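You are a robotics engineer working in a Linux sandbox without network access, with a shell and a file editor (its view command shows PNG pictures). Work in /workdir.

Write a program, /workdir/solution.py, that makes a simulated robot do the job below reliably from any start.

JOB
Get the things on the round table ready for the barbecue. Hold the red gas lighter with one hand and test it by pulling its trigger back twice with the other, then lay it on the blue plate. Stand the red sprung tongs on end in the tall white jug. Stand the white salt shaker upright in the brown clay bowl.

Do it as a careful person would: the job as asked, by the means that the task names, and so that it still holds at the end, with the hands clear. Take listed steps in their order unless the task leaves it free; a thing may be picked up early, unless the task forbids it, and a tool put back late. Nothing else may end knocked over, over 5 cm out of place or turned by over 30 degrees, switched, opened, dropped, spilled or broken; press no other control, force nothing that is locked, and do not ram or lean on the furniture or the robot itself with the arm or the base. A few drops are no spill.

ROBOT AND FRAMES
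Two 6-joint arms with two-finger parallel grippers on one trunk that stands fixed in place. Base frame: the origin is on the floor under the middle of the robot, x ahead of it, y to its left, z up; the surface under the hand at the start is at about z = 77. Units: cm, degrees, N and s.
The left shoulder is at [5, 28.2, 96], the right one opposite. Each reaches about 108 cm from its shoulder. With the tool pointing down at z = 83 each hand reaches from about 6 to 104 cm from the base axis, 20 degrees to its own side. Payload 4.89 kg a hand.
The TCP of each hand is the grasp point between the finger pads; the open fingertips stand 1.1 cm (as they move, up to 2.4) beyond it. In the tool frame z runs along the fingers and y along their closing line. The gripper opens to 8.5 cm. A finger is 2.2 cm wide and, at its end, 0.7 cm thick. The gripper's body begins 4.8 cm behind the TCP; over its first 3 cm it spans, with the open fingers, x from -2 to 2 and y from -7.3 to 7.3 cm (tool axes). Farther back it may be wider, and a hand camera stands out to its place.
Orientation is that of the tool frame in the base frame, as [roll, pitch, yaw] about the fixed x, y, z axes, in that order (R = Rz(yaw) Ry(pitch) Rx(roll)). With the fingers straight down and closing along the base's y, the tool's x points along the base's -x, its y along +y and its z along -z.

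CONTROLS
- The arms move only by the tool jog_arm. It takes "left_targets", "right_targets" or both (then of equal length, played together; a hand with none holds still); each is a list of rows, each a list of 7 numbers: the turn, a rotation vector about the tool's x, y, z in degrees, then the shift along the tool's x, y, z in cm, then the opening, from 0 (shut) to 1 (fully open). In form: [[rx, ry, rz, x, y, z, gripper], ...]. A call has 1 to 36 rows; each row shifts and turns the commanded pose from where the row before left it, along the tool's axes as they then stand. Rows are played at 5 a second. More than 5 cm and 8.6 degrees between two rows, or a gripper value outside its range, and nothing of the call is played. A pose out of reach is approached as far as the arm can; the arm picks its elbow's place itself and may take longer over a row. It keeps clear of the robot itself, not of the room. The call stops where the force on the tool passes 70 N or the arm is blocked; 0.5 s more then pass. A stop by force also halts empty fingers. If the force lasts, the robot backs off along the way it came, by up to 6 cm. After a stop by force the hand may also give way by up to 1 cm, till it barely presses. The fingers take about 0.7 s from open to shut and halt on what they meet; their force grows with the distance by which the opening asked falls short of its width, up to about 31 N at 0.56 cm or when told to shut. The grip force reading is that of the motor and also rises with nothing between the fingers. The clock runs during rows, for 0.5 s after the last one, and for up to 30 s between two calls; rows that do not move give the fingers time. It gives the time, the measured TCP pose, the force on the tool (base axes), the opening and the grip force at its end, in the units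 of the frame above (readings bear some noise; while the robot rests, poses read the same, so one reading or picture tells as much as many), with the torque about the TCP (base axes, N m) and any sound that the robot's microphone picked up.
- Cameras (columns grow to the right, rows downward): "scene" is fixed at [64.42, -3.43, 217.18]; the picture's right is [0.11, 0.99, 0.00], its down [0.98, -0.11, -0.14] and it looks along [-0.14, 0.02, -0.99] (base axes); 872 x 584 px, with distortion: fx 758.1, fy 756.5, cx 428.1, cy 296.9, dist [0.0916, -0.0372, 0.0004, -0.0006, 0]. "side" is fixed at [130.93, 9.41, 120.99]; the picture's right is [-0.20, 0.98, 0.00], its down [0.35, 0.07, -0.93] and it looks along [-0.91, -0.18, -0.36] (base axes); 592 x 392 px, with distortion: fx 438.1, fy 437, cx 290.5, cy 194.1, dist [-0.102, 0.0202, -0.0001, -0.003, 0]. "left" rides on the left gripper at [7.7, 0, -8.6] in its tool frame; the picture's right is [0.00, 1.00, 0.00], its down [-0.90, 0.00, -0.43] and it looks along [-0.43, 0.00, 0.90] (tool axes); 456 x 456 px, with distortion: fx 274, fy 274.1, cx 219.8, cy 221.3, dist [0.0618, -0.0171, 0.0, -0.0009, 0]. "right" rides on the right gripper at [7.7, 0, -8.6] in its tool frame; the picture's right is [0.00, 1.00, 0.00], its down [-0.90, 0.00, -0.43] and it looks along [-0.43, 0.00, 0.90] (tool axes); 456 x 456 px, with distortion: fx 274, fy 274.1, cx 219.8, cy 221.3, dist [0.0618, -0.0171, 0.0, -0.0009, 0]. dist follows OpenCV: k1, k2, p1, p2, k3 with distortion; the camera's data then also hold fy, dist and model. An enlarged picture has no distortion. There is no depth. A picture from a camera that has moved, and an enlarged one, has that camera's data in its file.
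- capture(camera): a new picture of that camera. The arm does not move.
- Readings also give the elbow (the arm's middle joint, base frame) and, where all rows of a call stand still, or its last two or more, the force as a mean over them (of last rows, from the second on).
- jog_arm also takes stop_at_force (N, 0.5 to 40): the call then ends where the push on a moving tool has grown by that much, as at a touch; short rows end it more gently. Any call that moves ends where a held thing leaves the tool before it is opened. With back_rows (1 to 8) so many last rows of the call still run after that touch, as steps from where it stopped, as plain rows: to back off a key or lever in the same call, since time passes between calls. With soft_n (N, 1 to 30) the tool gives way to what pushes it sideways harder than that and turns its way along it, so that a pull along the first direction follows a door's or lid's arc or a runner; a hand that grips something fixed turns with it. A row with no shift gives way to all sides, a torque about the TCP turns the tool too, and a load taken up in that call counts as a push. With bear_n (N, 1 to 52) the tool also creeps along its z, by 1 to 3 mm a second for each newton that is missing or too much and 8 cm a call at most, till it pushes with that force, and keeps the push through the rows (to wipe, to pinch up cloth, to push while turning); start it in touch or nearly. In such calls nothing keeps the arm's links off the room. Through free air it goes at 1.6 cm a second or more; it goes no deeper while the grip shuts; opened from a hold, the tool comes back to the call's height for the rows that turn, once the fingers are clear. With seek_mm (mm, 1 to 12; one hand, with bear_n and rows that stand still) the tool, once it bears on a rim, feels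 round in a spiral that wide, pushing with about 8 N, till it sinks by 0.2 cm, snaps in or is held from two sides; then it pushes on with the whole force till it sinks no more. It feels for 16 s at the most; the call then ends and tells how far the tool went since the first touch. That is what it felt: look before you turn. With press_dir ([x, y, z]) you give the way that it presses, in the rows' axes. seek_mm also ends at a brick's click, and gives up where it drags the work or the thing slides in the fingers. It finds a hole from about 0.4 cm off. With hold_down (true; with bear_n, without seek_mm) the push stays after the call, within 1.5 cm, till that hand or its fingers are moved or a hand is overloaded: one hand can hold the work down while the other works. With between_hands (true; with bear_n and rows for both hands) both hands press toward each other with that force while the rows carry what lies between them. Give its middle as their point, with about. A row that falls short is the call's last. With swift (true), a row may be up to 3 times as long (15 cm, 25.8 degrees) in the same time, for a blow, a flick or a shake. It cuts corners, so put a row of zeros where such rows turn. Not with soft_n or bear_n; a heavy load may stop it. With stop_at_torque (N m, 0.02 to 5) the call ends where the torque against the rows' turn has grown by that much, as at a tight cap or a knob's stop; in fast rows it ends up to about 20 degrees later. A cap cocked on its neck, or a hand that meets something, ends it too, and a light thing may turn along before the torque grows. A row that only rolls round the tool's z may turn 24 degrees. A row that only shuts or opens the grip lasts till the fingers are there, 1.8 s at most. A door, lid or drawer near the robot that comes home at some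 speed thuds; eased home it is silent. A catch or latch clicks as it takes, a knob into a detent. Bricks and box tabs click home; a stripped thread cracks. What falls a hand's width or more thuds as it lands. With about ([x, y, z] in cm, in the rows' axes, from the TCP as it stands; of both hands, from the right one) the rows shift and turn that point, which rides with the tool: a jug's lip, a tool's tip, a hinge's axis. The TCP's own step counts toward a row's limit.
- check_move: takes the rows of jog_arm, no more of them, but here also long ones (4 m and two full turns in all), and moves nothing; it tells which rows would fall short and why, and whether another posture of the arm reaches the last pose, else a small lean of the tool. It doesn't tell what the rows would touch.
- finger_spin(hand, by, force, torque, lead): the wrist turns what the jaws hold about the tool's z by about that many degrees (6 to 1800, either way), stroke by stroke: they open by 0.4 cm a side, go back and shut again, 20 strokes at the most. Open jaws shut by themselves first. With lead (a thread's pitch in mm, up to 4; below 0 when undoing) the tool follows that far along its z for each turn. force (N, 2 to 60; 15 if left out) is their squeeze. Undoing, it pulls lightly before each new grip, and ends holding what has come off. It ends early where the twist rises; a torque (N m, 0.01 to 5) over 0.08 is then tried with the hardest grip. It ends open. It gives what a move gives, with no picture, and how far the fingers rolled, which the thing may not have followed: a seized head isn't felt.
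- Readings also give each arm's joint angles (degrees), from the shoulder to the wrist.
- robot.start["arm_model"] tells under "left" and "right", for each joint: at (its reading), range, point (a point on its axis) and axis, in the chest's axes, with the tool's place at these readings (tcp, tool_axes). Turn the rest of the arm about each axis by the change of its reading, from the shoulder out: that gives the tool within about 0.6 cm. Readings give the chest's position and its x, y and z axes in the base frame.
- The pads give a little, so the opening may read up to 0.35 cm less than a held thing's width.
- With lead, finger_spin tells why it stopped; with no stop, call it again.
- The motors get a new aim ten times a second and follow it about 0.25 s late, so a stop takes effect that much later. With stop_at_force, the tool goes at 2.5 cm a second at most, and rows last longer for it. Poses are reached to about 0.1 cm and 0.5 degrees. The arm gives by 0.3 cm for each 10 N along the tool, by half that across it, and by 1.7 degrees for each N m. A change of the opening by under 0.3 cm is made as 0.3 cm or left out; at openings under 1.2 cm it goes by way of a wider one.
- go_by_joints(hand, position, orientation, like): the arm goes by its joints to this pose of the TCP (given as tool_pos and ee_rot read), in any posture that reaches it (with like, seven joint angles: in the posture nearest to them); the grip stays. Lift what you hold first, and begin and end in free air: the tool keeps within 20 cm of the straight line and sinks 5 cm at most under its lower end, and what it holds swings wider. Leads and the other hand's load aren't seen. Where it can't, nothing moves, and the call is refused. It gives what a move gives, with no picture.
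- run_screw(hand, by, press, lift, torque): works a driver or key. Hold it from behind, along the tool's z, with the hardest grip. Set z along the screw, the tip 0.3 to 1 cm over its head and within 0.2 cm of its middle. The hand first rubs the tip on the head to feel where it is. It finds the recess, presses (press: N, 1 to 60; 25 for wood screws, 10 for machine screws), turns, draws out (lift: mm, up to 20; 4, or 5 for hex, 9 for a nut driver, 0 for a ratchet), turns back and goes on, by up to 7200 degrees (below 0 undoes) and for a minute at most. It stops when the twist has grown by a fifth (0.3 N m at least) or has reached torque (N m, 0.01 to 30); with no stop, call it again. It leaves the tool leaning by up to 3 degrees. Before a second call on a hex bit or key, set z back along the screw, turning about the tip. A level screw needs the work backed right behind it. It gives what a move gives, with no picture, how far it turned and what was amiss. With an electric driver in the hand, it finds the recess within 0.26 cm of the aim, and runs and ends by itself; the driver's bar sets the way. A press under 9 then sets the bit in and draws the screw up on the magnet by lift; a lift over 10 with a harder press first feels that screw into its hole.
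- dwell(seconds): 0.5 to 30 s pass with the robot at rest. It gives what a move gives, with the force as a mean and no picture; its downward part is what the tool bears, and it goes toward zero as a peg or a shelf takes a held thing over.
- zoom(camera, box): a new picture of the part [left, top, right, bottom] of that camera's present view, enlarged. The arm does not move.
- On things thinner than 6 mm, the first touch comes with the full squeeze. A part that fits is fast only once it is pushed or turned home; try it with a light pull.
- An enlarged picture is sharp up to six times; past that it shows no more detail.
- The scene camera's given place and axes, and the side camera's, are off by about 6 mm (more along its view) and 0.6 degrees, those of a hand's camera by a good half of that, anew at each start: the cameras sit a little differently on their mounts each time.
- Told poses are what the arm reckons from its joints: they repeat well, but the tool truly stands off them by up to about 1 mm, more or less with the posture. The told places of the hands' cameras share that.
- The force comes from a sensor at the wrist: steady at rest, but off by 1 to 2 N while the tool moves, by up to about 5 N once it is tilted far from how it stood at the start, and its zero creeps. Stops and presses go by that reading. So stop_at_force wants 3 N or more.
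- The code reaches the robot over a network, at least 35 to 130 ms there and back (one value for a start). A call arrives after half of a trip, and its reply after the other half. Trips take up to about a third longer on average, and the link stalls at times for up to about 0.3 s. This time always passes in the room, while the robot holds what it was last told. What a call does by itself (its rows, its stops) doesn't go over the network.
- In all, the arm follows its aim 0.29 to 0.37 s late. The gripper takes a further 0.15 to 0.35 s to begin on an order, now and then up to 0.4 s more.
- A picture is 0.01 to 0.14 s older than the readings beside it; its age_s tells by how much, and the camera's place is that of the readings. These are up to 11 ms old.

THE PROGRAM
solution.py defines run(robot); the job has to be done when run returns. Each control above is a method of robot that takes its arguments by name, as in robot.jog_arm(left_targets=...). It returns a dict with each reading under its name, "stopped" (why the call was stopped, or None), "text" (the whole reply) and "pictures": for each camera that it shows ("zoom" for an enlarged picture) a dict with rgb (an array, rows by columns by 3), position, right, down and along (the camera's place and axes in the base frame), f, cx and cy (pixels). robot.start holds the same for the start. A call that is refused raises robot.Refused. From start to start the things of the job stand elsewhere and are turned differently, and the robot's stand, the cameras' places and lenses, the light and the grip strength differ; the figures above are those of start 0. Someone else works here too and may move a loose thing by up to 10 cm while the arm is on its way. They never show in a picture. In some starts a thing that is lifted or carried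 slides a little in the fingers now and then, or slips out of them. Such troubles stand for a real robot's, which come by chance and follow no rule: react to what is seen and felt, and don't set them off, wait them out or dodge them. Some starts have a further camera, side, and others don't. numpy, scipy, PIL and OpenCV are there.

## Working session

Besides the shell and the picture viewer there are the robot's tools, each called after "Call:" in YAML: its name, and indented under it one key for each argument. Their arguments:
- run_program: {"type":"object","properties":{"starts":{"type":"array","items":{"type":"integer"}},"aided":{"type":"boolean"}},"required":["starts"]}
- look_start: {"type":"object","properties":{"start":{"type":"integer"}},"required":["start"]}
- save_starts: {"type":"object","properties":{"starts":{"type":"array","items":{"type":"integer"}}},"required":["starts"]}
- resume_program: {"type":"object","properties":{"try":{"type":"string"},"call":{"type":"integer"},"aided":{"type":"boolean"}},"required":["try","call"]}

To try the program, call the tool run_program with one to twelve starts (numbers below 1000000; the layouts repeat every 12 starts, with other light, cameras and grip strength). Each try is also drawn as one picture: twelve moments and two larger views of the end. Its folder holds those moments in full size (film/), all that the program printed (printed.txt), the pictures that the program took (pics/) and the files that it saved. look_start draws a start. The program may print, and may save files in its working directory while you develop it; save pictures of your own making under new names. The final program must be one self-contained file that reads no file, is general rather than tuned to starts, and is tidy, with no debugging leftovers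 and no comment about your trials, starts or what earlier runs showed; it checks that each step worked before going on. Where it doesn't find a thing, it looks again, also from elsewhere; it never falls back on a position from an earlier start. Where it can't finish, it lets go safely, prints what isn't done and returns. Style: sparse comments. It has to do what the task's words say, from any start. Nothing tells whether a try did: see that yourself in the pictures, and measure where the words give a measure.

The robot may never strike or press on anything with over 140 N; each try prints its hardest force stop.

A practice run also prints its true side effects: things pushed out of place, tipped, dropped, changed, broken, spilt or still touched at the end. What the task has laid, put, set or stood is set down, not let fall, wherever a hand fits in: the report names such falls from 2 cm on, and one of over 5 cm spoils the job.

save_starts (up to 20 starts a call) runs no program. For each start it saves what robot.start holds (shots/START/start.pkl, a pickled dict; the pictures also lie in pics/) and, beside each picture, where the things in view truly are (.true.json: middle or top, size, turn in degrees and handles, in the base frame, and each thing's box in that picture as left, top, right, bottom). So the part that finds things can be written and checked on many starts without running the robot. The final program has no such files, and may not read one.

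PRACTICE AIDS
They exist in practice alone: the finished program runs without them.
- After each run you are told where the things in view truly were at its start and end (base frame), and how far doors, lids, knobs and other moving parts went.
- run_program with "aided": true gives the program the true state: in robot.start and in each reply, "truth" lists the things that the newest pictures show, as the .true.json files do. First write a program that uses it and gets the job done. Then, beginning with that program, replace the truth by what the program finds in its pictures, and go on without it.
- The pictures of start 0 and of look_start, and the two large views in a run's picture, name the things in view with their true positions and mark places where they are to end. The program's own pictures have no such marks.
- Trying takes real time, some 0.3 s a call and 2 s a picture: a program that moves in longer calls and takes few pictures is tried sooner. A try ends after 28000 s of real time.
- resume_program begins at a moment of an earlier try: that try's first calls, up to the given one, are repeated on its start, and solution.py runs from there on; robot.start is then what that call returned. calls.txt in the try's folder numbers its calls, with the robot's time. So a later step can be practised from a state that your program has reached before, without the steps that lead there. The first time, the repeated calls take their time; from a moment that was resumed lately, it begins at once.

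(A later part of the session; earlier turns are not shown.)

```bash
cd /workdir; cat src/geom.py src/body.py
```

```text
"""Barbecue table: test the lighter and lay it on the plate, stand the tongs in the jug, the salt in the bowl.

Units are cm, degrees and N. Poses are 4 x 4 matrices in the base frame.
"""
import itertools

import cv2
import numpy as np
from scipy.optimize import minimize
from scipy.spatial.transform import Rotation

TABLE = 77.0
HANDS = ("right", "left")
OTHER = {"right": "left", "left": "right"}
FULL_OPEN = 8.5


# ---------------------------------------------------------------- poses

def shift(x=0.0, y=0.0, z=0.0):
    T = np.eye(4)
    T[:3, 3] = x, y, z
    return T


def turn(axis, degrees):
    i = "xyz".index(axis)
    j, k = (i + 1) % 3, (i + 2) % 3
    c, s = np.cos(np.radians(degrees)), np.sin(np.radians(degrees))
    T = np.eye(4)
    T[j, j], T[j, k], T[k, j], T[k, k] = c, -s, s, c
    return T


def inverse(T):
    return np.linalg.inv(T)


def apply(T, points):
    return np.asarray(points, float) @ T[:3, :3].T + T[:3, 3]


def on_table(x, y, yaw=0.0):
    return shift(x, y, TABLE) @ turn("z", yaw)


def heading(T):
    return np.degrees(np.arctan2(T[1, 0], T[0, 0]))


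def bearing(vector):
    return np.degrees(np.arctan2(vector[1], vector[0]))


def apart(A, B):
    """Distance and angle between two poses."""
    cos = (np.trace(A[:3, :3].T @ B[:3, :3]) - 1) / 2
    return np.linalg.norm(A[:3, 3] - B[:3, 3]), np.degrees(np.arccos(np.clip(cos, -1, 1)))


def straight(A, B, step=4.0, angle=7.5):
    """Poses along the straight way from A to B, without A."""
    d, a = apart(A, B)
    n = int(max(1, np.ceil(d / step), np.ceil(a / angle)))
    vec = Rotation.from_matrix(A[:3, :3].T @ B[:3, :3]).as_rotvec()
    parts = np.arange(1, n + 1)[:, None] / n
    out = np.tile(np.eye(4), (n, 1, 1))
    out[:, :3, :3] = A[:3, :3] @ Rotation.from_rotvec(parts * vec).as_matrix()
    out[:, :3, 3] = A[:3, 3] + parts * (B[:3, 3] - A[:3, 3])
    return list(out)


def pointing(lean, camera_ahead=False):
    """Tool pointing down and leaning toward +x, with its camera on the -x side unless ahead."""
    return turn("y", 180 - lean) @ turn("z", 180 * camera_ahead)


def chain(a, b, radius, n):
    return [(*p, radius) for p in np.linspace(a, b, n)]


def moved(T, spheres):
    return np.column_stack([apply(T, spheres[:, :3]), spheres[:, 3]])


def sphere_gap(a, b):
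    return (np.linalg.norm(a[:, None, :3] - b[None, :, :3], axis=2) - a[:, None, 3] - b[None, :, 3]).min()


def post_gap(spheres, posts):
    """Least gap between spheres (x, y, z, r) and upright cylinders (x, y, top, r)."""
    if not len(posts):
        return np.inf
    side = np.hypot(spheres[:, None, 0] - posts[:, 0], spheres[:, None, 1] - posts[:, 1]) - posts[:, 3]
    above = spheres[:, None, 2] - posts[:, 2]
    gap = np.hypot(np.maximum(side, 0), np.maximum(above, 0)) + np.minimum(np.maximum(side, above), 0)
    return (gap - spheres[:, None, 3]).min()


# ---------------------------------------------------------------- the robot's build

UPPER_ARM, FOREARM, WRIST_OFFSET, WRIST, HAND_LENGTH = 42.5, 39.2, 13.4, 10.0, 24.2
JOINT_RANGE = np.array([[-170, 170], [-95, 112], [4, 158], [-66, 273], [10, 148], [-175, 175]])
STAND = np.array([(0, y, 80, 18) for y in range(-45, 46, 10)] + [(-4, 0, 200, 5)], float)
FINGER_SPHERES = 12


def finger_reach(opening):
    return np.interp(opening, [2.6, 4.3, 6.0, 8.5], [2.4, 2.2, 1.9, 1.1])


def hand_spheres(opening):
    tip, y = finger_reach(opening), opening / 2
    knuckle = np.array([0, 4.7 + 0.12 * opening, tip - 9.0 - 0.13 * opening])
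    pads = [(x, s * (y + out), tip - back, r) for s in (-1, 1) for x in (-0.5, 0.5)
            for out, back, r in ((0.35, 0.6, 0.6), (0.65, 1.9, 0.75), (0.7, 3.2, 0.8))]
    links = [p for s in (-1, 1) for p in chain((0, s * (y + 1.4), tip - 5.3), knuckle * (1, s, 1), 1.9, 3)]
    body = chain((0, -2, -7), (0, 2, -7), 2.3, 3) + chain((0, 0, -11.7), (0, 0, -26), 4.1, 6)
    box = [(-4.4, y, z, 1.5) for y in (-0.7, 0.7) for z in (-9.3, -11.3)]
    camera = [(8.3, 0, -10.3, 2.3), (5.3, 0, -12.2, 1.2)]
    return np.array(pads + links + body + box + camera)


class Arm:
    """Kinematics of one arm, elbow up; the left arm is the right one's mirror image."""

    def __init__(self, hand, start):
        self.mirror = np.array([1, 1 if hand == "right" else -1, 1])
        self.base = np.add(start["chest position"], start["arm_model"][hand]["point"][0])

    def joints(self, T):
        x, y, z = T[:3, :3].T * self.mirror * self.mirror[:, None]
        w = (T[:3, 3] - self.base) * self.mirror - HAND_LENGTH * z
        radius = np.hypot(w[0], w[1])
        if radius < WRIST_OFFSET + 6:
            return None
        pan = np.arctan2(w[1], w[0]) - np.arcsin(WRIST_OFFSET / radius)
        ahead, inward = np.array([np.cos(pan), np.sin(pan), 0]), np.array([-np.sin(pan), np.cos(pan), 0])
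        pitch = np.arctan2(z @ ahead, -z[2])
        link = np.cos(pitch) * ahead + (0, 0, np.sin(pitch))
        w = w - WRIST * link
        cos = ((w @ ahead) ** 2 + w[2] ** 2 - UPPER_ARM ** 2 - FOREARM ** 2) / (2 * UPPER_ARM * FOREARM)
        if abs(cos) > 1:
            return None
        elbow = np.arccos(cos)
        lift = np.arctan2(w @ ahead, w[2]) - np.arctan2(FOREARM * np.sin(elbow), UPPER_ARM + FOREARM * cos)
        roll = np.arctan2(link @ y, -link @ x)
        return np.degrees([pan, lift, elbow, lift + elbow + pitch, np.arccos(z @ inward), roll])

    def frames(self, q):
        shoulder = turn("z", q[0]) @ turn("y", q[1])
        elbow = shoulder @ shift(z=UPPER_ARM) @ turn("y", q[2])
        wrist = elbow @ shift(z=FOREARM) @ turn("y", -q[3]) @ shift(y=WRIST_OFFSET)
        tool = wrist @ shift(x=WRIST) @ turn("x", 90 - q[4]) @ pointing(0) @ turn("z", q[5]) @ shift(z=HAND_LENGTH)
        flip = np.diag([*self.mirror, 1])
        return [shift(*self.base) @ flip @ T for T in (shoulder, elbow, wrist, tool @ flip)]

    def pose(self, q):
        return self.frames(q)[3]

    LINKS = [np.array(chain((0, 2, 0), (0, 15, 0), 6.5, 3) + chain((0, 13.8, 7), (0, 13.8, 36), 5.2, 8)),
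             np.array(chain((0, 2, 0), (0, 15, 0), 6.3, 4) + chain((0, 0.7, 6), (0, 0.7, 34), 4.1, 9)),
             np.array(chain((0, -14.5, 0), (0, -3, 0), 4.4, 4) + chain((-2, 0, 0), (7, 0, 0), 4.4, 4))]

    def spheres(self, q):
        """Upper arm, forearm and wrist."""
        return [moved(T, link) for T, link in zip(self.frames(q), self.LINKS)]

    @staticmethod
    def slack(q):
        """Room to the joints' ends, 4 degrees counting as 1 cm."""
        return min((q - JOINT_RANGE[:, 0]).min(), (JOINT_RANGE[:, 1] - q).min()) / 4

    def by_joints(self, A, B):
        qa, qb = self.joints(A), self.joints(B)
        if qa is None or qb is None:
            return None
        fine = [self.pose(q) for q in np.linspace(qa, qb, 9)]
        n = max(len(straight(a, b, 1, 2)) for a, b in zip(fine, fine[1:])) * 8 // 4 + 1
        return [self.pose(q) for q in np.linspace(qa, qb, n + 1)[1:]]


# ---------------------------------------------------------------- the things

TRIGGER = np.array([2.05, 0, 2.93])
TONGS_LENGTH = 24.5
JUG_FLOOR, JUG_HEIGHT = 0.4, 16.0
BOWL_FLOOR, BOWL_HEIGHT = 0.5, 6.1
PLATE_FLOOR, PLATE_HEIGHT = 1.0, 2.3
RADIUS = {"table": 55.0, "plate": 10.8, "bowl": 7.2, "jug": 5.1}
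HEIGHT = {"table": 0.0, "plate": PLATE_HEIGHT, "bowl": BOWL_HEIGHT, "jug": JUG_HEIGHT}
SIZE = {"lighter": (9.0, 2.6, 2.2), "tongs": (27.0, 1.4, 3.0), "salt": (3.7, 3.7, 7.7)}
SAG = {"lighter": 1.0, "tongs": 3.5, "salt": 3.5}  # how far a load may slide down in the fingers and still be held


def ring(radius, top, thickness, n):
    return [(radius * np.cos(a), radius * np.sin(a), top, thickness) for a in np.arange(n) * 2 * np.pi / n]


# A thing's origin is under it. Lighter: x from the middle of its body along the wand.
# Tongs: x from the start of the red sleeves to the tips. Jug: x toward the handle.
SPHERES = {
    "lighter": np.array(chain((-3.3, 0, 1.1), (3.3, 0, 1.1), 1.5, 5) + chain((5.5, 0, 1.1), (13.5, 0, 1.1), 0.7, 7)),
    "tongs": np.array([p for s in (-1, 1) for p in chain((-2.7, 0, 1.5), (23.5, s * 3.3, 1.5), 1.0, 16)]),
    "salt": np.array(chain((0, 0, 1.8), (0, 0, 6.0), 1.9, 4)),
}
SPHERES["pepper"] = SPHERES["salt"]
# The ways in which a thing can come to rest on a level surface, the usual one first.
LYING = shift(3.85, 0, 1.9) @ turn("y", -90)
RESTS = {
    "lighter": [shift(z=z) @ turn("y", pitch) @ turn("x", roll) @ shift(z=-1.1)
                for z, pitch, roll in ((1.1, 0, 0), (1.3, 0, 90), (1.3, 0, -90), (1.7, -7, 180))],
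    "tongs": [np.eye(4)],
    "salt": [np.eye(4), LYING],
}
POSTS = {
    "plate": np.array(ring(10.2, PLATE_HEIGHT, 0.9, 40) + [(0, 0, 0.8, 10)]),
    "bowl": np.array(ring(6.9, BOWL_HEIGHT, 0.7, 36) + ring(5.6, 3.3, 0.8, 20) + [(0, 0, 1, 5)]),
    "jug": np.array(ring(4.7, JUG_HEIGHT, 0.6, 28) + chain((6, 0, 14), (8.7, 0, 14), 1.0, 3)),
    "standing tongs": np.array([(0, 0, 28.5, 6.5)]),
}


def toppled(T):
    return T[2, 2] < 0.5


def width_in(name, grasp):
    return np.linalg.norm(grasp[:3, 1] * SIZE[name])


def posts_of(name, T):
    if name in POSTS:
        return moved(T, POSTS[name])
    spheres = moved(T, SPHERES[name])
    spheres[:, 2] += spheres[:, 3]
    return spheres


# ---------------------------------------------------------------- moving

AMPLE = 2.5
ARM_MARGIN = 3.5  # what the robot itself keeps free round the links of the other arm


class Setback(Exception):
    """A step went otherwise than planned; the scene has to be looked at afresh."""


class Body:
    """The two arms, what they hold and what they must keep clear of."""

    def __init__(self, robot):
        self.robot, self.now = robot, robot.start
        self.arms = {hand: Arm(hand, robot.start) for hand in HANDS}
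        self.asked = dict.fromkeys(HANDS, FULL_OPEN)
        self.loads = {}
        self.things = {}
        self.clutter = np.zeros((0, 4))
        self.heard = ""

    def pose(self, hand):
        T = shift(*self.now[hand + "_tool_pos"])
        T[:3, :3] = Rotation.from_euler("xyz", self.now[hand + "_ee_rot"], degrees=True).as_matrix()
        return T

    def opening(self, hand):
        return self.now[hand + "_opening"]

    def spheres(self, hand, T=None, load=True, margin=0.0):
        if T is None:
            T, q = self.pose(hand), np.delete(self.now[hand + "_joint angles"], 2)
        else:
            q = self.arms[hand].joints(T)
        parts = [np.vstack(self.arms[hand].spheres(q)) + (0, 0, 0, margin), moved(T, hand_spheres(self.opening(hand)))]
        if load and hand in self.loads:
            name, grasp = self.loads[hand]
            parts.append(moved(T @ inverse(grasp), SPHERES[name]))
        return np.vstack(parts)

    def posts(self, skip=()):
        held = [name for name, _ in self.loads.values()]
        return np.vstack([STAND] + [posts_of(name, T) for name, T in self.things.items() if name not in (*skip, *held)])

    def gauge(self, hand, opening=None, skip=(), load=True, other=None):
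        """A function that tells how much room, in cm, the arm has at a pose."""
        arm, posts = self.arms[hand], self.posts(skip)
        shape = hand_spheres(self.opening(hand) if opening is None else opening)
        cargo, sag = np.zeros((0, 4)), 0
        if load and hand in self.loads:
            name, grasp = self.loads[hand]
            cargo, sag = moved(inverse(grasp), SPHERES[name]), SAG[name]
        other = self.spheres(OTHER[hand], margin=ARM_MARGIN) if other is None else other

        def room(T):
            q = arm.joints(T)
            if q is None:
                return -np.inf
            upper, fore, wrist = arm.spheres(q)
            tool = moved(T, np.vstack([shape, cargo]))
            links = np.vstack([upper[3:], fore, wrist])
            every = np.vstack([tool, tool[len(shape):] - (0, 0, sag, 0), links])
            low = every[:, 2] - every[:, 3] - TABLE
            low[:FINGER_SPHERES] += AMPLE
            near = every[low < posts[len(STAND):, 2].max(initial=TABLE) - TABLE + 2 * AMPLE + 2]
            return min(arm.slack(q), low.min(), 80 - (abs(every[:, 1]) + every[:, 3]).max(),
                       post_gap(every, STAND), post_gap(near, posts) if len(near) else np.inf,
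                       sphere_gap(tool, other), sphere_gap(links, other) - ARM_MARGIN, sphere_gap(tool, upper),
                       sphere_gap(tool, fore[:-2]) + 1, sphere_gap(tool, wrist[:2]) + 1,
                       max(post_gap(every, self.clutter), 0.2))
        return room

    def within_reach(self, hand, T):
        """The pose, drawn toward the arm's base as far as the elbow needs."""
        arm = self.arms[hand]
        inward = (arm.base - T[:3, 3]) * (1, 1, 0)
        for distance in np.arange(0, 40, 0.5):
            drawn = shift(*inward * distance / np.linalg.norm(inward)) @ T
            q = arm.joints(drawn)
            if q is not None and q[2] > 14:
                return drawn
        return T

    def ways(self, hand, start, goal):
        """Ways from start to goal, the low and direct ones first."""
        arm = self.arms[hand]

        def raised(T, z):
            return self.within_reach(hand, shift(z=z - T[2, 3]) @ T) if z > T[2, 3] else T

        low = min(start[2, 3], goal[2, 3])
        stops = [[start, goal]]
        stops += [[raised(start, z), raised(goal, z)] for z in low + np.array([3, 6, 10, 15, 21, 28, 36, 45])]
        random = np.random.default_rng(0)
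        for _ in range(40):
            a, b = (raised(T, low + random.uniform(0, 35)) for T in (start, goal))
            qa, qb = arm.joints(a), arm.joints(b)
            if qa is not None and qb is not None:
                q = qa + (qb - qa) * random.uniform(0, 1, 6) + random.uniform(-1, 1, 6) * (25, 25, 20, 20, 20, 0)
                stops.append([a, arm.pose(q), b])
        for points in stops:
            for link in (straight, arm.by_joints):
                legs = [link(a, b) for a, b in zip(points, points[1:])]
                if all(legs):
                    yield (straight(start, points[0]) if points[0] is not start else []) + sum(legs, []) + \
                        (straight(points[-1], goal) if points[-1] is not goal else [])

    def route(self, hand, goal):
        room, start, arm = self.gauge(hand), self.pose(hand), self.arms[hand]
        at_start, at_goal = room(start), room(goal)
        if at_goal < 0:
            return None
        upright = None
        if hand in self.loads and self.loads[hand][0] == "salt":
            upright = inverse(self.loads[hand][1])[:3, 2]
            least = min(start[2, :3] @ upright, goal[2, :3] @ upright) - 0.1
        best, best_path = -np.inf, None
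        for path in self.ways(hand, start, goal):
            worst, last = np.inf, arm.joints(start)
            for T in path:
                q = arm.joints(T)
                if q is None or (last is not None and abs(q - last).max() > 30) or worst <= best:
                    break
                if arm.slack(q) < min(at_start, 0) or (upright is not None and T[2, :3] @ upright < least):
                    break
                need = min(AMPLE, at_start + 0.1 * sum(apart(T, start)), at_goal + 0.1 * sum(apart(T, goal)))
                worst, last = min(worst, room(T) - need), q
            else:
                if worst > best:
                    best, best_path = worst, path
                if best > -0.3:
                    break
        return best_path if best > -1.8 else None

    def play(self, hand, path, **options):
        """Move through the poses; tells why the arm stopped short, if it did."""
        for first in range(0, len(path), 36):
            rows, last = [], self.pose(hand)
            for T in path[first:first + 36]:
                for part in straight(last, T, 4.9, 8.5):
                    step, last = inverse(last) @ part, part
                    vec = Rotation.from_matrix(step[:3, :3]).as_rotvec(degrees=True)
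                    rows.append([*map(float, vec), *map(float, step[:3, 3]), self.asked[hand] / FULL_OPEN])
            for i in range(0, len(rows), 36):
                self.jog(hand, rows[i:i + 36], **options)
                if self.now["stopped"]:
                    return self.now["stopped"]
        return None

    def jog(self, hand, rows, **options):
        try:
            self.now = self.robot.jog_arm(**{hand + "_targets": rows}, **options)
        except self.robot.Refused as refusal:
            raise Setback(f"a move was refused: {refusal}") from refusal
        self.heard += str(self.now.get("heard") or "")
        for holder, (name, grasp) in list(self.loads.items()):
            if self.opening(holder) < width_in(name, grasp) / 3:
                del self.loads[holder]
                self.things.pop(name, None)
                raise Setback(f"the {name} slipped out of the {holder} hand")

    def follow(self, hand, path):
        stopped = self.play(hand, path)
        if stopped:
            raise Setback(f"the {hand} arm was held up: {stopped}")
        distance, angle = apart(self.pose(hand), path[-1])
        if distance > 1.5 or angle > 6:
            reached = np.argmin([sum(apart(self.pose(hand), T)) for T in path])
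            self.play(hand, path[:reached][::-1][:3])
            raise Setback(f"the {hand} arm fell short of its aim")

    def slide(self, hand, goal, step=3.0):
        self.follow(hand, straight(self.pose(hand), goal, step))

    def go(self, hand, goal):
        distance, angle = apart(self.pose(hand), goal)
        if distance < 0.3 and angle < 1.5:
            return
        path = self.route(hand, goal)
        if path is None:
            raise Setback(f"no clear way for the {hand} arm")
        self.follow(hand, path)

    def feel(self, hand, goal, force=4.0, step=0.25):
        """Move slowly toward the goal; tells whether something was touched on the way."""
        return bool(self.play(hand, straight(self.pose(hand), goal, step), stop_at_force=force))

    def grip(self, hand, opening):
        self.asked[hand] = float(opening)
        self.jog(hand, [[0, 0, 0, 0, 0, 0, self.asked[hand] / FULL_OPEN]])

    def rest_pose(self, hand):
        return shift(38, self.arms[hand].base[1], 114) @ pointing(0)

    def park(self, hand):
        self.go(hand, self.rest_pose(hand))
```

```bash
cd /workdir; cat src/eyes.py; cat dev/build.py dev/d_job.py
```

```text
# ---------------------------------------------------------------- looking

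SURE = {"plate": 0.25, "bowl": 0.35, "jug": 0.35, "lighter": 0.65, "tongs": 0.5, "salt": 0.33, "pepper": 0.33}
SURE_LYING = 0.7
MIDDLE = {"plate": (0, 0, 2), "bowl": (0, 0, 6), "jug": (0, 0, 16), "lighter": (0, 0, 2), "tongs": (11, 0, 1.5),
          "salt": (0, 0, 5)}
SIGHT = shift(7.7, 0, -8.6) @ turn("y", -20)


class Eyes(Body):
    """Keeps track of where the things are."""

    def __init__(self, robot):
        super().__init__(robot)
        self.mounts = dict.fromkeys(HANDS, (0.5, np.zeros(3)))
        self.handled = set()
        self.table = np.array([80.0, 0.0])
        self.clutter = np.array([(*self.table, TABLE + JUG_HEIGHT, 70)])

    def view(self, camera):
        picture, offset = self.robot.capture(camera=camera)["pictures"][camera], 0.0
        if camera in HANDS:
            tool = self.pose(camera)
            if self.mounts[camera][0] < 0.85 and self.opening(camera) > FULL_OPEN - 0.1:
                self.mounts[camera] = max(self.mounts[camera], mount_error(View(picture), tool), key=lambda m: m[0])
            offset = tool[:3, :3] @ self.mounts[camera][1]
        return View(picture, np.vstack([self.spheres(hand, load=False) for hand in HANDS]), offset)

    def make_room(self, hand):
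        if OTHER[hand] not in self.loads:
            self.park(OTHER[hand])

    def vantages(self, hand, target, tilt, distance, bearings=None, skip=(), other=None):
        """Tool poses from which the camera sees the target, the best first; `tilt` is from straight down."""
        arm, room = self.arms[hand], self.gauge(hand, other=other)
        here, posts = arm.joints(self.pose(hand)), self.posts(skip)
        other = self.spheres(OTHER[hand], load=False)
        if bearings is None:
            bearings = [(bearing(target - arm.base) + off, abs(off) / 100) for off in (0, -35, 35, -70, 70)]
        options = []
        for (yaw, cost), more, far, ahead in itertools.product(bearings, (0, -12, 12, 24), (1, 1.25, 1.6), (False, True)):
            eye = shift(*target) @ turn("z", yaw) @ pointing(tilt + more, ahead) @ shift(z=-distance * far)
            q = arm.joints(eye @ inverse(SIGHT))
            if q is not None:
                travel = 0 if here is None else abs(q - here).max() / 400
                options.append((cost + abs(more) / 30 + 2 * (far - 1) + travel, len(options), eye))
        chosen = []
        for _, _, eye in sorted(options):
            line = np.array(chain(eye[:3, 3], target + 7 * -eye[:3, 2], 1.5, 12))
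            if all(np.linalg.norm(eye[:3, 3] - place) > 14 for place in chosen) and room(eye @ inverse(SIGHT)) > 2 \
                    and post_gap(line, posts) > 0 and sphere_gap(line[:-1], other) > 0:
                chosen.append(eye[:3, 3])
                yield eye @ inverse(SIGHT)

    def views_of(self, hand, target, tilt, distance, count, **options):
        """Views of the target from up to so many sides, taken one by one."""
        for T in itertools.islice(self.vantages(hand, target, tilt, distance, **options), count + 2):
            path = self.route(hand, T)
            if path is not None:
                self.follow(hand, path)
                yield self.view(hand)
                count -= 1
                if not count:
                    return

    def overviews(self):
        """Views that together cover the table, taken one by one."""
        free = [hand for hand in HANDS if hand not in self.loads]
        for hand in free:
            self.park(hand)
        yield self.view("scene")
        for hand in free:
            for x, y, tilt in ((-15, 22, 15), (18, 24, 40), (20, -8, 35)):
                self.make_room(hand)
                aim = np.array([*self.table + (x, -y * self.arms[hand].mirror[1]), TABLE])
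                yield from self.views_of(hand, aim, tilt, 52, 1, skip=list(self.things))

    def spot(self, view, name, centre, reach):
        """Score and pose of the thing in a view; the pose is None unless it is sure."""
        if name in RADIUS:
            score, T = find_rim(view, name, centre, reach)
        elif name in RED_PARTS:
            score, T = find_red(view, name, centre, reach)
            if T is not None and "plate" in self.things and within(T[:3, 3], self.things["plate"][:3, 3], 8):
                score, T = fit_lying([view], name, shift(z=PLATE_FLOOR) @ T)
        else:
            taken = [(T[:3, 3], RADIUS.get(n, 1.9) + 1) for n, T in self.things.items()
                     if n in (*RADIUS, "salt", "pepper") and n != name and not (n == "bowl" and name in self.handled)]
            found = [(score, T) for score, T, kind in find_shakers(view, centre, reach)
                     if kind == name and not any(within(T[:3, 3], *place) for place in taken)]
            score, T = max(found, key=lambda f: f[0], default=(0.0, None))
            if score < SURE[name] and name in self.handled:
                score, T = find_lying_shaker(view, centre, reach)
                score *= score > SURE_LYING
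        if score < SURE[name] or not within(T[:3, 3], self.table, RADIUS["table"] + 3):
            return score, None
        return score, with_handle([view], T) if name == "jug" else T

    def notice(self, name, T):
        """Take a new pose of a thing on trust; the jug's handle is hard to see, so it stays unless the jug has moved."""
        if name == "jug" and name in self.things and apart(T, self.things[name])[0] < 2.5:
            T[:3, :3] = self.things[name][:3, :3]
        self.things[name] = T

    def survey(self):
        """Find the table and all that is on it."""
        views = []
        for hand in HANDS:
            self.view(hand)
            self.park(hand)
        for view in self.overviews():
            views.append(view)
            if len(views) == 1:
                self.table = find_rim(view, "table", self.table, 45)[1][:2, 3]
        for name in SURE:
            found = [self.spot(view, name, self.table, RADIUS["table"]) for view in views]
            found = [(score * (1 if i else 0.7), T) for i, (score, T) in enumerate(found) if T is not None]

            def support(candidate):
                return candidate[0] + sum(score for score, T in found if apart(T, candidate[1])[0] < 3.5)
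            if found:
                self.things[name] = max(found, key=support)[1]
        if "jug" in self.things:
            self.things["jug"] = with_handle(views, self.things["jug"])
        self.clutter = find_clutter(views, self.table, self.posts())

    def nearest_hands(self, name):
        return sorted((hand for hand in HANDS if hand not in self.loads),
                      key=lambda hand: np.linalg.norm(self.things[name][:3, 3] - self.arms[hand].base))

    def close_look(self, name, hand=None):
        middle = apply(self.things[name], MIDDLE[name])
        hand = hand or self.nearest_hands(name)[0]
        self.make_room(hand)
        tilt, distance = {"salt": (33, 35), "jug": (12, 28)}.get(name, (12, 35))
        for view in self.views_of(hand, middle, tilt, distance, 3, skip=[name, "standing tongs"]):
            T = self.spot(view, name, middle, 13)[1]
            if T is not None:
                self.notice(name, T)
                return True
        return False

    def inspect(self, name):
        """Find out, from above and from both sides, how a red thing has come to lie."""
        hand, T, views = self.nearest_hands(name)[0], self.things[name], []
        self.make_room(hand)
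        for tilt, side in ((10, 0), (48, 90), (48, -90)):
            bearings = [(heading(T) + side + off, abs(off) / 60) for off in (0, -25, 25, -50, 50)] if side else None
            views += self.views_of(hand, apply(T, MIDDLE[name]), tilt, 32, 1, bearings=bearings, skip=[name])
        if views:
            self.things[name] = fit_fallen(views, name, T)

    def locate(self, name, hand=None):
        """Fix a thing's pose by a close look, searching the table if it isn't where it was."""
        if name in self.things and self.close_look(name, hand):
            return
        self.things.pop(name, None)
        for view in self.overviews():
            T = self.spot(view, name, self.table, RADIUS["table"])[1]
            if T is not None:
                self.things[name] = T
                if self.close_look(name):
                    return
                del self.things[name]
        raise Setback(f"the {name} is nowhere to be seen")
import sys
parts=['geom','body','view','eyes','job']
code=''.join(open(f'/workdir/src/{p}.py').read() for p in parts if __import__('os').path.exists(f'/workdir/src/{p}.py'))
if len(sys.argv)>1: code+=open('/workdir/dev/spy.py').read()+open(f'/workdir/dev/{sys.argv[1]}.py').read()
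compile(code,'solution.py','exec');open('/workdir/solution.py','w').write(code);print(code.count('\n'),'lines')
def _lean(g): return round(float(np.degrees(np.arccos(np.clip(-g[2,2],-1,1)))))
_trace(Job,'plan',lambda s,a,r:(r[0],_lean(r[1]),'ahead' if r[1][2,0]>0 else 'behind'))
_trace(Job,'station',lambda s,a,r:r[:3,3].round())
_trace(Job,'still_there',lambda s,a,r:(r,s.robot.errors([a[1]])))
_trace(Job,'refit',lambda s,a,r:(r,_lean(s.loads[a[0]][1]),s.loads[a[0]][1][:3,3].round(2)))
_trace(Job,'vessel_stays',lambda s,a,r:(r,s.robot.errors([a[1]])))
_trace(Job,'lined_up',lambda s,a,r:r)
_trace(Job,'lower',lambda s,a,r:(r,round(s.pose(a[0])[2,3]-a[1][2,3],2),s.now[a[0]+'_force']))
_trace(Job,'in_place',lambda s,a,r:r)
for _m in ('pick','test','place','put_aside','regroup','release'): _trace(Job,_m)
def _wrap(name,fmt):
    f=globals()[name]
    def g(*a,**k):
        r=f(*a,**k);log('  ',name,fmt(a,r));return r
    globals()[name]=g
_wrap('fit_held',lambda a,r:(a[1],round(r[0],2),np.round(apart(r[1],a[2]),1)))
_bs=Job.best_seat
def _best_seat(s,hand,name,grasp,seats,start):
    r=_bs(s,hand,name,grasp,seats,start)
    if hand in s.loads: log('   seat',np.round(r[:2],2),None if r[2] is None else s.arms[hand].joints(r[2]@grasp).round())
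    return r
Job.best_seat=_best_seat
_ji=Job.__init__
def _init(s,robot):
    spy=Spy(robot);_ji(s,spy);spy.body=s
Job.__init__=_init
_print=print
def print(*a,**k):
    _print(*a,**k)
    if not k: log('PRINT',*a)
```

```bash
cd /workdir; cat src/view.py
```

```text
# ---------------------------------------------------------------- pictures

BALL = np.array([p / np.linalg.norm(p) for p in np.array(list(itertools.product((-1, -0.4, 0.4, 1), repeat=3)))
                 if abs(p).max() == 1])


def ramp(values, low, high):
    return np.clip((values - low) / (high - low), 0, 1)


def blur(image, sigma):
    return cv2.GaussianBlur(image, (0, 0), sigma)


def match(image, kernel):
    return cv2.filter2D(image, -1, np.float32(kernel), borderType=cv2.BORDER_CONSTANT)


def grid(centre, half, step, z):
    """Points of a level square; rows run along y and columns along x."""
    ticks = np.arange(-round(half / step), round(half / step) + 1) * step
    x, y = np.meshgrid(centre[0] + ticks, centre[1] + ticks)
    return np.dstack([x, y, np.full_like(x, z)])


def within(points, centre, reach):
    return np.hypot(points[..., 0] - centre[0], points[..., 1] - centre[1]) <= reach


def peaks(score, spacing, count):
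    score = score.copy()
    for _ in range(count):
        i = np.unravel_index(score.argmax(), score.shape)
        yield score[i], i
        cv2.circle(score, i[::-1], int(spacing), 0, -1)


def climb(score, start, steps, rounds=4):
    """Pattern search for the best parameters, halving the steps in each round."""
    x, steps = np.array(start, float), np.array(steps, float)
    best, unit = score(x), np.eye(len(x))
    moves = [*unit, *-unit] + [a * u + b * v for u, v in itertools.combinations(unit, 2) for a in (-1, 1) for b in (-1, 1)]
    for _ in range(rounds):
        for _ in range(30):
            last = best
            for move in moves:
                value = score(x + move * steps)
                if value > best:
                    best, x = value, x + move * steps
            if best == last:
                break
        steps = steps / 2
    return best, x


class View:
    """An undistorted picture with its colour maps; `clear` is 0 where the robot may be in the way."""

    def __init__(self, picture, robot_spheres=(), offset=0.0):
        self.position, self.f = np.add(picture["position"], offset), picture["f"]
        K = np.array([[self.f, 0, picture["cx"]], [0, picture.get("fy") or self.f, picture["cy"]], [0, 0, 1]])
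        axes = np.array([picture[key] for key in ("right", "down", "along")], float)
        self.matrix = K @ np.column_stack([axes, -axes @ self.position])
        rgb = np.asarray(picture["rgb"], np.float32)
        self.shape = rgb.shape[:2]
        self.clear = np.ones(self.shape, np.float32)
        if picture.get("dist") is not None:
            rgb, self.clear = (cv2.undistort(i, K, np.array(picture["dist"], float)) for i in (rgb, self.clear))
            self.clear = np.float32(self.clear > 0.99)
        for *centre, radius in robot_spheres:
            if (centre - self.position) @ axes[2] > radius + 0.5:
                self.paint(self.clear, centre + 1.1 * radius * BALL, 0)
        r, g, b = cv2.split(rgb)
        self.white, self.green = rgb.min(axis=2), g
        self.grey = np.log(rgb.mean(axis=2) + 15)
        self.red = (r - g - 1.5 * np.maximum(g - b - 0.05 * r, 0)) / np.minimum(18 + 1.5 * g, 50)
        self.tints = {
            "table": ramp(r - g, 2, 8) * ramp(g, 90, 60),
            "plate": ramp((b - r) / (b + 30), 0.08, 0.25),
            "bowl": ramp(r - b, 28, 42) * ramp(g - b, 2, 8) * ramp((r - g) / (abs(r - b) + 1), 0.45, 0.6),
            "jug": ramp(self.white, 40, 80) * ramp((g - r) / (g + 30), -0.06, -0.01) * ramp(g - b, -20, -10),
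            "wood": ramp((g - b) / (g + 20), 0.15, 0.3),
            "pale": ramp(self.white, 50, 80) * ramp((g - r) / (g + 30), -0.07, -0.02),
            "ivory": ramp(self.white, 50, 80) * ramp((g - r) / (g + 30), -0.13, -0.07),
        }

    def pixels(self, points):
        p = np.asarray(points) @ self.matrix[:, :3].T + self.matrix[:, 3]
        return np.where(p[..., 2:] > 0.5, p[..., :2] / np.maximum(p[..., 2:], 0.5), -1e4)

    def paint(self, image, points, value, origin=(0, 0)):
        """Fill the outline of a convex body."""
        uv = self.pixels(points)
        uv = uv[abs(uv).max(axis=1) < 5000]
        if len(uv) > 2:
            cv2.fillConvexPoly(image, cv2.convexHull(np.int32((uv - origin) * 16)), value, cv2.LINE_AA, 4)

    def sample(self, image, points):
        uv = np.float32(self.pixels(points))
        return cv2.remap(image, uv.reshape(-1, *uv.shape[-2:]), None, cv2.INTER_LINEAR).reshape(uv.shape[:-1])

    def scale(self, point):
        """Pixels to a centimetre."""
        return self.f / np.linalg.norm(point - self.position)

    def tilt(self, points):
        """Angle between straight down and the line of sight."""
        sight = self.position - points
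        return np.degrees(np.arccos(sight[..., 2] / np.linalg.norm(sight, axis=-1)))


def mount_error(view, tool):
    """How far a hand's camera sits off its told place, judged by the grey edges of the fully open pads."""
    rim = [(4.4, z, 1, 0) for z in np.linspace(-2.45, 0.9, 8)] + \
          [(4.95, z, -1, 0) for z in np.linspace(-2.45, -0.3, 8)] + \
          [(y, -2.65, 0, 1) for y in np.linspace(4.5, 4.85, 8)]
    rim = np.array([(1.1, s * y, z, 0, s * dy, dz) for s in (-1, 1) for y, z, dy, dz in rim])

    def contrast(offsets, width):
        points = rim[:, :3] - np.reshape(offsets, (-1, 1, 3))
        inner, outer = (view.sample(view.grey, apply(tool, points + s * width * rim[:, 3:])) for s in (1, -1))
        edges = np.tanh(2 * (inner - outer)).reshape(len(points), 6, 8).mean(axis=2)
        return np.sort(edges, axis=1) @ [2, 2, 1, 1, 1, 1] / 8

    coarse = np.array(list(itertools.product(np.linspace(-1.2, 1.2, 21), repeat=3)))
    return climb(lambda offset: contrast(offset, 0.06)[0], coarse[contrast(coarse, 0.12).argmax()], [0.08] * 3)


# ---------------------------------------------------------------- finding round things

def roundness(view, points, radius):
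    """How far the edges about each point of a level grid run along a circle of this radius."""
    step = points[0, 1, 0] - points[0, 0, 0]
    clear = cv2.erode(view.sample(view.clear, points), np.ones((5, 5)))
    grey = blur(view.sample(view.grey, points), 1.0)
    slope = cv2.Sobel(grey, -1, 1, 0) + 1j * cv2.Sobel(grey, -1, 0, 1)
    edges = clear * slope ** 2 / (abs(slope) ** 2 + 0.3 ** 2)
    offsets = grid((0, 0), radius + 4 * step, step, 0) @ (1, 1j, 0)
    circle = np.exp(-0.5 * ((abs(offsets) - radius) / (1.1 * step)) ** 2)
    circle /= circle.sum()
    along = circle * np.exp(2j * np.angle(offsets))
    agreement = match(edges.real, along.real) + match(edges.imag, along.imag)
    return np.maximum(agreement, 0) / np.maximum(match(clear, circle), 0.6)


def find_rim(view, name, centre, reach):
    """Score and pose of the table, plate, bowl or jug: a level circle filled with its tint."""
    radius = RADIUS[name]
    step = max(radius / 50, 0.15)
    points = grid(centre, reach + radius + 1, step, TABLE + HEIGHT[name])
    clear = view.sample(view.clear, points)
    inside = abs(abs(grid((0, 0), radius, step, 0) @ (1, 1j, 0)) / radius - 0.83) < 0.14
    inside = inside / inside.sum()
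    filled = match(view.sample(view.tints[name], points) * clear, inside) / np.maximum(match(clear, inside), 0.6)
    score, i = next(peaks(roundness(view, points, radius) * filled * within(points, centre, reach), 0, 1))
    return score, on_table(*points[i][:2])


def with_handle(views, jug):
    """The jug's pose, turned to where a bright bar stands out from it."""
    bar = np.array([(x, y, JUG_HEIGHT - 2.3) for y in (0, -1.7, 1.7) for x in np.linspace(6, 8.6, 6)])
    poses = [on_table(*jug[:2, 3], yaw) for yaw in range(0, 360, 4)]
    points, score = np.array([apply(T, bar) for T in poses]), 0
    for view in views:
        middle, left, right = np.split(view.sample(view.grey, points), 3, axis=1)
        ridge = np.tanh(2 * (middle - np.maximum(left, right))) * ramp(view.sample(view.white, points)[:, :6], 50, 90)
        score = score + np.maximum(ridge.mean(axis=1), 0) * view.sample(view.clear, points).min(axis=1)
    return poses[np.argmax(score)]


def fit_shaker(view, foot, reach=0.3):
    """Score, pose and name of the upright shaker near `foot`: a flat top, a metal cone, a dark band, a tapered body."""
    T, cap = shift(*foot) @ turn("z", bearing(view.position - foot)), foot + (0, 0, 7)
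    offsets = grid((0, 0), reach, 0.06, 0).reshape(-1, 1, 3)
    around, front, back, flanks = np.arange(0, 360, 22.5), np.arange(-60, 61, 20), np.arange(80, 281, 20), (-90, 90)
    w = max(0.13, 0.9 / view.scale(cap))

    def shade(radius, height, angles, image=view.grey):
        a = np.radians(angles)
        return view.sample(image, offsets + apply(T, np.column_stack([radius * np.cos(a), radius * np.sin(a), height + 0 * a])))

    def edge(inner, outer, angles):
        return np.tanh(2.5 * (shade(*inner, angles) - shade(*outer, angles)))

    cone = (1.58 - w, 6.9 + w)
    band = edge(cone, (1.58, 6.48), front).mean(axis=1)
    outline = abs(edge((0.78 - w, 7.72), (0.78 + w, 7.72 - w), around)).mean(axis=1)
    outline += abs(edge(cone, (1.58 + w, 6.9), back)).mean(axis=1)
    for radius, z in ((1.85, 1), (1.8, 2.5), (1.72, 4), (1.62, 5.5)):
        outline += abs(edge((radius - 0.35, z), (radius + 0.3, z), flanks)).mean(axis=1) / 4
    i = np.argmax(outline + band)
    metal = ramp(shade(0.4, 7.72, around, view.white)[i].mean(), 30, 60) * ramp(shade(*cone, around, view.red)[i].mean(), 0.6, 0.3)
    score = outline[i] / 2 * np.sqrt(max(band[i], 0 if view.tilt(cap) > 14 else 0.6)) * metal
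    body = np.median([shade(1.7, z, front)[i] for z in (3, 4, 5)])
    name = "salt" if body > max(np.median(shade(*cone, front)[i]) - 0.85, 4.0) else "pepper"
    return score * shade(1.58, 6.48, front, view.clear)[i].mean(), shift(*foot + offsets[i, 0]), name


def find_shakers(view, centre, reach, floor=0.0):
    points = grid(centre, reach + 2, 0.11, TABLE + floor + 6.9)
    top = cv2.dilate(roundness(view, points + (0, 0, 0.82), 0.75), np.ones((3, 3)))
    caps = np.sqrt(roundness(view, points, 1.57) * top) * within(points, centre, reach)
    for round_cap, i in peaks(caps, 9, 25):
        score, T, name = fit_shaker(view, points[i] - (0, 0, 6.9))
        yield round_cap * score, T, name


def lying_shaker(view, middles, yaw, width):
    """How well the edges fit a white shaker that lies about each of the middles, its foot toward the yaw."""
    middles, axis = np.reshape(middles, (-1, 1, 3)), -turn("z", yaw)[:3, 0]
    side = np.cross(axis, view.position - middles)
    side /= np.linalg.norm(side, axis=2, keepdims=True)
    front = np.cross(side, axis)

    def shade(radius, z, angle, image=view.grey):
        radius, z, a = (np.reshape(v, (-1, 1)) for v in np.broadcast_arrays(radius, z, np.radians(angle)))
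        return view.sample(image, middles + (z - 3.85) * axis + radius * (np.cos(a) * front + np.sin(a) * side))

    def edge(inner, outer):
        return np.tanh(2.5 * (shade(*inner) - shade(*outer))).mean(axis=1)

    z, arc = np.linspace(0.4, 5.6, 6), np.array([-60, -40, 40, 60])
    flanks = [edge((1.96 - 0.08 * z - width, z, a), (1.96 - 0.08 * z + width, z, a)) for a in (-90, 90)]
    foot = edge((1.9, width, arc / 1.5), (1.9, -width, arc / 1.5))
    cap = edge((1.5, 6 - width, arc), (1.5, 6 + width, arc))
    glint = edge((1.55, 6.45, arc / 5), (1.55, 6.45, arc))
    pale = (shade(1.7, z, 0, view.tints["ivory"]) * shade(1.7, z, 0, view.clear)).mean(axis=1)
    return pale * ((0.35, 0.15, 0.15, 0.15) @ np.sort([*flanks, foot, cap], axis=0) + 0.2 * glint)


def fit_lying_shaker(view, T):
    x, y, z = apply(T, (0, 0, 3.85))
    place = x, y, bearing(-T[:3, 2])
    for w in (0.4, max(0.15, 1 / view.scale(T[:3, 3]))):
        score, place = climb(lambda p: lying_shaker(view, (*p[:2], z), p[2], w)[0], place, (w, w, 20 * w), 2)
    return score, on_table(*place) @ LYING


def find_lying_shaker(view, centre, reach):
    points, yaws = grid(centre, reach, 0.4, TABLE + 1.9), range(0, 360, 15)
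    pale = cv2.erode(view.sample(view.tints["ivory"] * view.clear, points), np.ones((3, 3))) * within(points, centre, reach)
    scores = np.zeros((*pale.shape, len(yaws)))
    for row in np.flatnonzero(pale.max(axis=1) > 0.5):
        columns = pale[row] > 0.5
        scores[row, columns] = np.transpose([lying_shaker(view, points[row, columns], yaw, 0.5) for yaw in yaws])
    starts = [on_table(*points[i][:2], yaws[scores[i].argmax()]) for _, i in peaks(scores.max(axis=2), 8, 4)]
    return max((fit_lying_shaker(view, T @ end @ LYING) for T in starts for end in (np.eye(4), shift(1.7) @ turn("z", 180))),
               key=lambda fit: fit[0])


def find_clutter(views, table, known):
    """Posts for other things, low wooden or tall pale ones; unlike glare, they show in one place from all sides."""
    posts = []
    for tint, level, height, share in (("wood", 5, 6, 0.5), ("pale", 4, 12.5, 0.7)):
        points = grid(table, RADIUS["table"], 0.5, TABLE + level)
        votes = seen = 0
        for view in views:
            clear = (view.sample(view.clear, points) > 0.99) & (view.tilt(points) < 65)
            tinted = cv2.morphologyEx(view.sample(view.tints[tint], points), cv2.MORPH_CLOSE, np.ones((7, 7)))
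            votes, seen = votes + tinted * clear, seen + clear
        solid = within(points, table, RADIUS["table"] - 5) & (votes > share * seen + 0.4)
        for x, y, _, radius in known:
            solid &= ~within(points, (x, y), radius + 2)
        solid = cv2.morphologyEx(np.uint8(solid), cv2.MORPH_OPEN, np.ones((7, 7)))
        posts += [(x, y, TABLE + height, 2.0) for x, y, _ in points[::3, ::3][solid[::3, ::3] > 0]]
    return np.reshape(posts, (-1, 4))


# ---------------------------------------------------------------- finding red things

def box(x, y, z):
    return list(itertools.product(x, y, z))


def disc(x, radius, z):
    return np.array([(x + px, py, pz) for px, py, *_ in ring(radius, 0, 0, 12) for pz in z])


def tongs_parts(spread):
    def arm(side, outline):
        return np.array([(x, side * np.interp(x, (-1.5, TONGS_LENGTH), (0.62, spread)) + t, 1.5 + s * z)
                         for x, z in outline for s in (-1, 1) for t in (-0.22, 0.22)])
    sleeve, paddle = [(0.4, 0.9), (14.4, 0.9)], [(19.4, 0.5), (21.8, 1.45), (23.4, 1.4), (TONGS_LENGTH, 0.5)]
    hinge = [disc(-1.55, 0.8, (2.4, 2.8)), disc(-1.55, 0.8, (0, 0.4)), disc(-2.85, 0.8, (1.15, 1.45))]
    return [arm(side, outline) for side in (-1, 1) for outline in (sleeve, paddle)] + hinge


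RED_PARTS = {
    "lighter": [np.array(box((-4.5, 4.5), (-1.0, 1.0), (0.25, 1.95)) + box((-4.2, 4.2), (-1.3, 1.3), (0.25, 1.95))
                         + box((-4.2, 4.2), (-1.0, 1.0), (0, 2.2)))],
    "tongs": tongs_parts(3.45),
    "shut tongs": tongs_parts(0.25),
}
BUTTON = disc(TRIGGER[0], 0.65, (2.2, TRIGGER[2] - 0.05))


class Outline:
    """Compares the red parts of a thing, at poses near T, with what is red in a view."""

    def __init__(self, view, model, T):
        self.view, self.model = view, model
        points = apply(T, np.vstack(RED_PARTS[model]))
        uv = view.pixels((points[:, None] + 4 * BALL[::5]).reshape(-1, 3))
        low = np.clip(uv.min(axis=0), 0, np.subtract(view.shape[::-1], 2)).astype(int)
        high = np.clip(uv.max(axis=0), low + 2, view.shape[::-1]).astype(int)
        self.origin, window = low, (slice(low[1], high[1]), slice(low[0], high[0]))
        self.red = ramp(view.red[window], 0.75, 1.25)
        self.weight = np.maximum(view.clear[window], self.red)
        self.evidence = (2 * self.red - 1) * self.weight

    def mask(self, T):
        mask = np.zeros(self.red.shape, np.uint8)
        for part in RED_PARTS[self.model]:
            self.view.paint(mask, apply(T, part), 255, self.origin)
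        if self.model == "lighter" and apply(inverse(T), self.view.position)[2] > 2.2:
            self.view.paint(mask, apply(T, BUTTON), 0, self.origin)
        return mask / np.float32(255)

    def gain(self, T):
        return float(np.vdot(self.mask(T), self.evidence))

    def overlap(self, T):
        """Shared area over joint area, in and closely round the outline."""
        mask = self.mask(T)
        size = 2 * int(np.clip(0.8 * self.view.scale(T[:3, 3]), 2, 15)) + 1
        around = cv2.dilate(mask, np.ones((size, size))) * self.weight
        joint = (np.maximum(mask, self.red) * around).sum()
        return float((np.minimum(mask, self.red) * around).sum() / max(joint, 0.4 * mask.sum(), 20))


def fit_red(views, model, pose_at, steps):
    """Overlaps and pose of the best fit among the poses pose_at(*parameters), sought from zero on."""
    start = np.zeros(len(steps))
    outlines = [Outline(view, model, pose_at(*start)) for view in views]
    T = pose_at(*climb(lambda x: sum(outline.gain(pose_at(*x)) for outline in outlines), start, steps)[1])
    return [outline.overlap(T) for outline in outlines], T


def fit_lying(views, model, T, propped=False):
    """Mean overlap and pose of a thing that lies near T; a propped one may also be raised and tilted."""
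    middle = shift(*apply(T, np.vstack(RED_PARTS[model]).mean(axis=0)))

    def pose_at(x, y, yaw, z=0, pitch=0, roll=0):
        return middle @ shift(x, y, z) @ turn("z", yaw) @ turn("y", pitch) @ turn("x", roll) @ inverse(middle) @ T
    overlaps, fitted = fit_red(views, model, pose_at, (0.4, 0.4, 3) + propped * (0.4, 3, 3))
    return np.mean(overlaps), fitted


def wand_edges(view, T):
    """How clearly two straight edges run where the lighter's wand should be."""
    axis = apply(T, np.linspace((5.5, 0, 1.1), (13, 0, 1.1), 16))
    side = np.cross(T[:3, 0], view.position - axis[0])
    inner, outer = axis + np.reshape([-0.3, 0.3, -0.8, 0.8], (2, 2, 1, 1)) * side / np.linalg.norm(side)
    return sum(abs(np.tanh(4 * (view.sample(image, inner) - view.sample(image, outer))).mean(axis=1)).mean()
               for image in (view.grey, view.red))


def fit_fallen(views, model, T):
    """The pose of a red thing that may lie on any of its faces, either way round, and partly on something else."""
    fits = []
    for yaw, rest, propped in itertools.product((0, 180)[:1 + (model == "lighter")], RESTS[model], (False, True)):
        score, fitted = fit_lying(views, model, T @ turn("z", yaw) @ rest, propped)
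        if model == "lighter":
            score += 0.1 * np.mean([wand_edges(view, fitted) for view in views])
        fits.append((score - 0.025 * propped - 0.025 * toppled(rest), fitted))
    return max(fits, key=lambda fit: fit[0])[1]


def fit_held(views, model, T, tool):
    """Overlap and pose of a held thing that may have slid or swivelled between the pads."""
    pads = tool @ shift(z=1.0)

    def fit(guess):
        overlaps, fitted = fit_red(
            views, model, lambda x, z, a: pads @ shift(x, 0, z) @ turn("y", guess + a) @ inverse(pads) @ T, (0.4, 0.4, 4))
        return min(overlaps), fitted
    return max(map(fit, range(-72, 73, 12)), key=lambda found: found[0] - apart(found[1], T)[1] / 2000)


def find_red(view, model, centre, reach):
    """Overlap and pose of the lighter or the tongs, lying near the centre."""
    step, parts = 0.3, RED_PARTS[model]
    low, high = np.vstack(parts).min(axis=0), np.vstack(parts).max(axis=0)
    middle, half = (low + high) / 2, int((high - low)[0] / 2 / step) + 8
    points = grid(centre, reach + half * step, step, TABLE + middle[2] + 0.5)
    red = blur(ramp(view.sample(view.red, points), 0.6, 1.5), 1.0)
    best, angle = np.zeros(red.shape), np.zeros(red.shape)
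    for yaw in range(0, 360, 5 if model == "tongs" else 10):
        mask = np.zeros((2 * half + 1,) * 2, np.float32)
        for part in parts:
            uv = apply(turn("z", yaw), part - middle)[:, :2] / step + half
            cv2.fillConvexPoly(mask, cv2.convexHull(np.int32(uv * 16)), 1, cv2.LINE_8, 4)
        flank = cv2.dilate(mask, np.ones((11, 11))) - cv2.dilate(mask, np.ones((5, 5)))
        score = match(red, mask / mask.sum() - flank / flank.sum())
        angle[score > best] = yaw
        best = np.maximum(best, score)
    fits = [fit_lying([view], model, on_table(*points[i][:2], angle[i] + flip) @ shift(*-middle[:2]))
            for score, i in peaks(best * within(points, centre, reach), 4 / step, 3) if score > 0.2
            for flip in (0, 180)]
    return max(fits, key=lambda fit: fit[0], default=(0.0, None))
```

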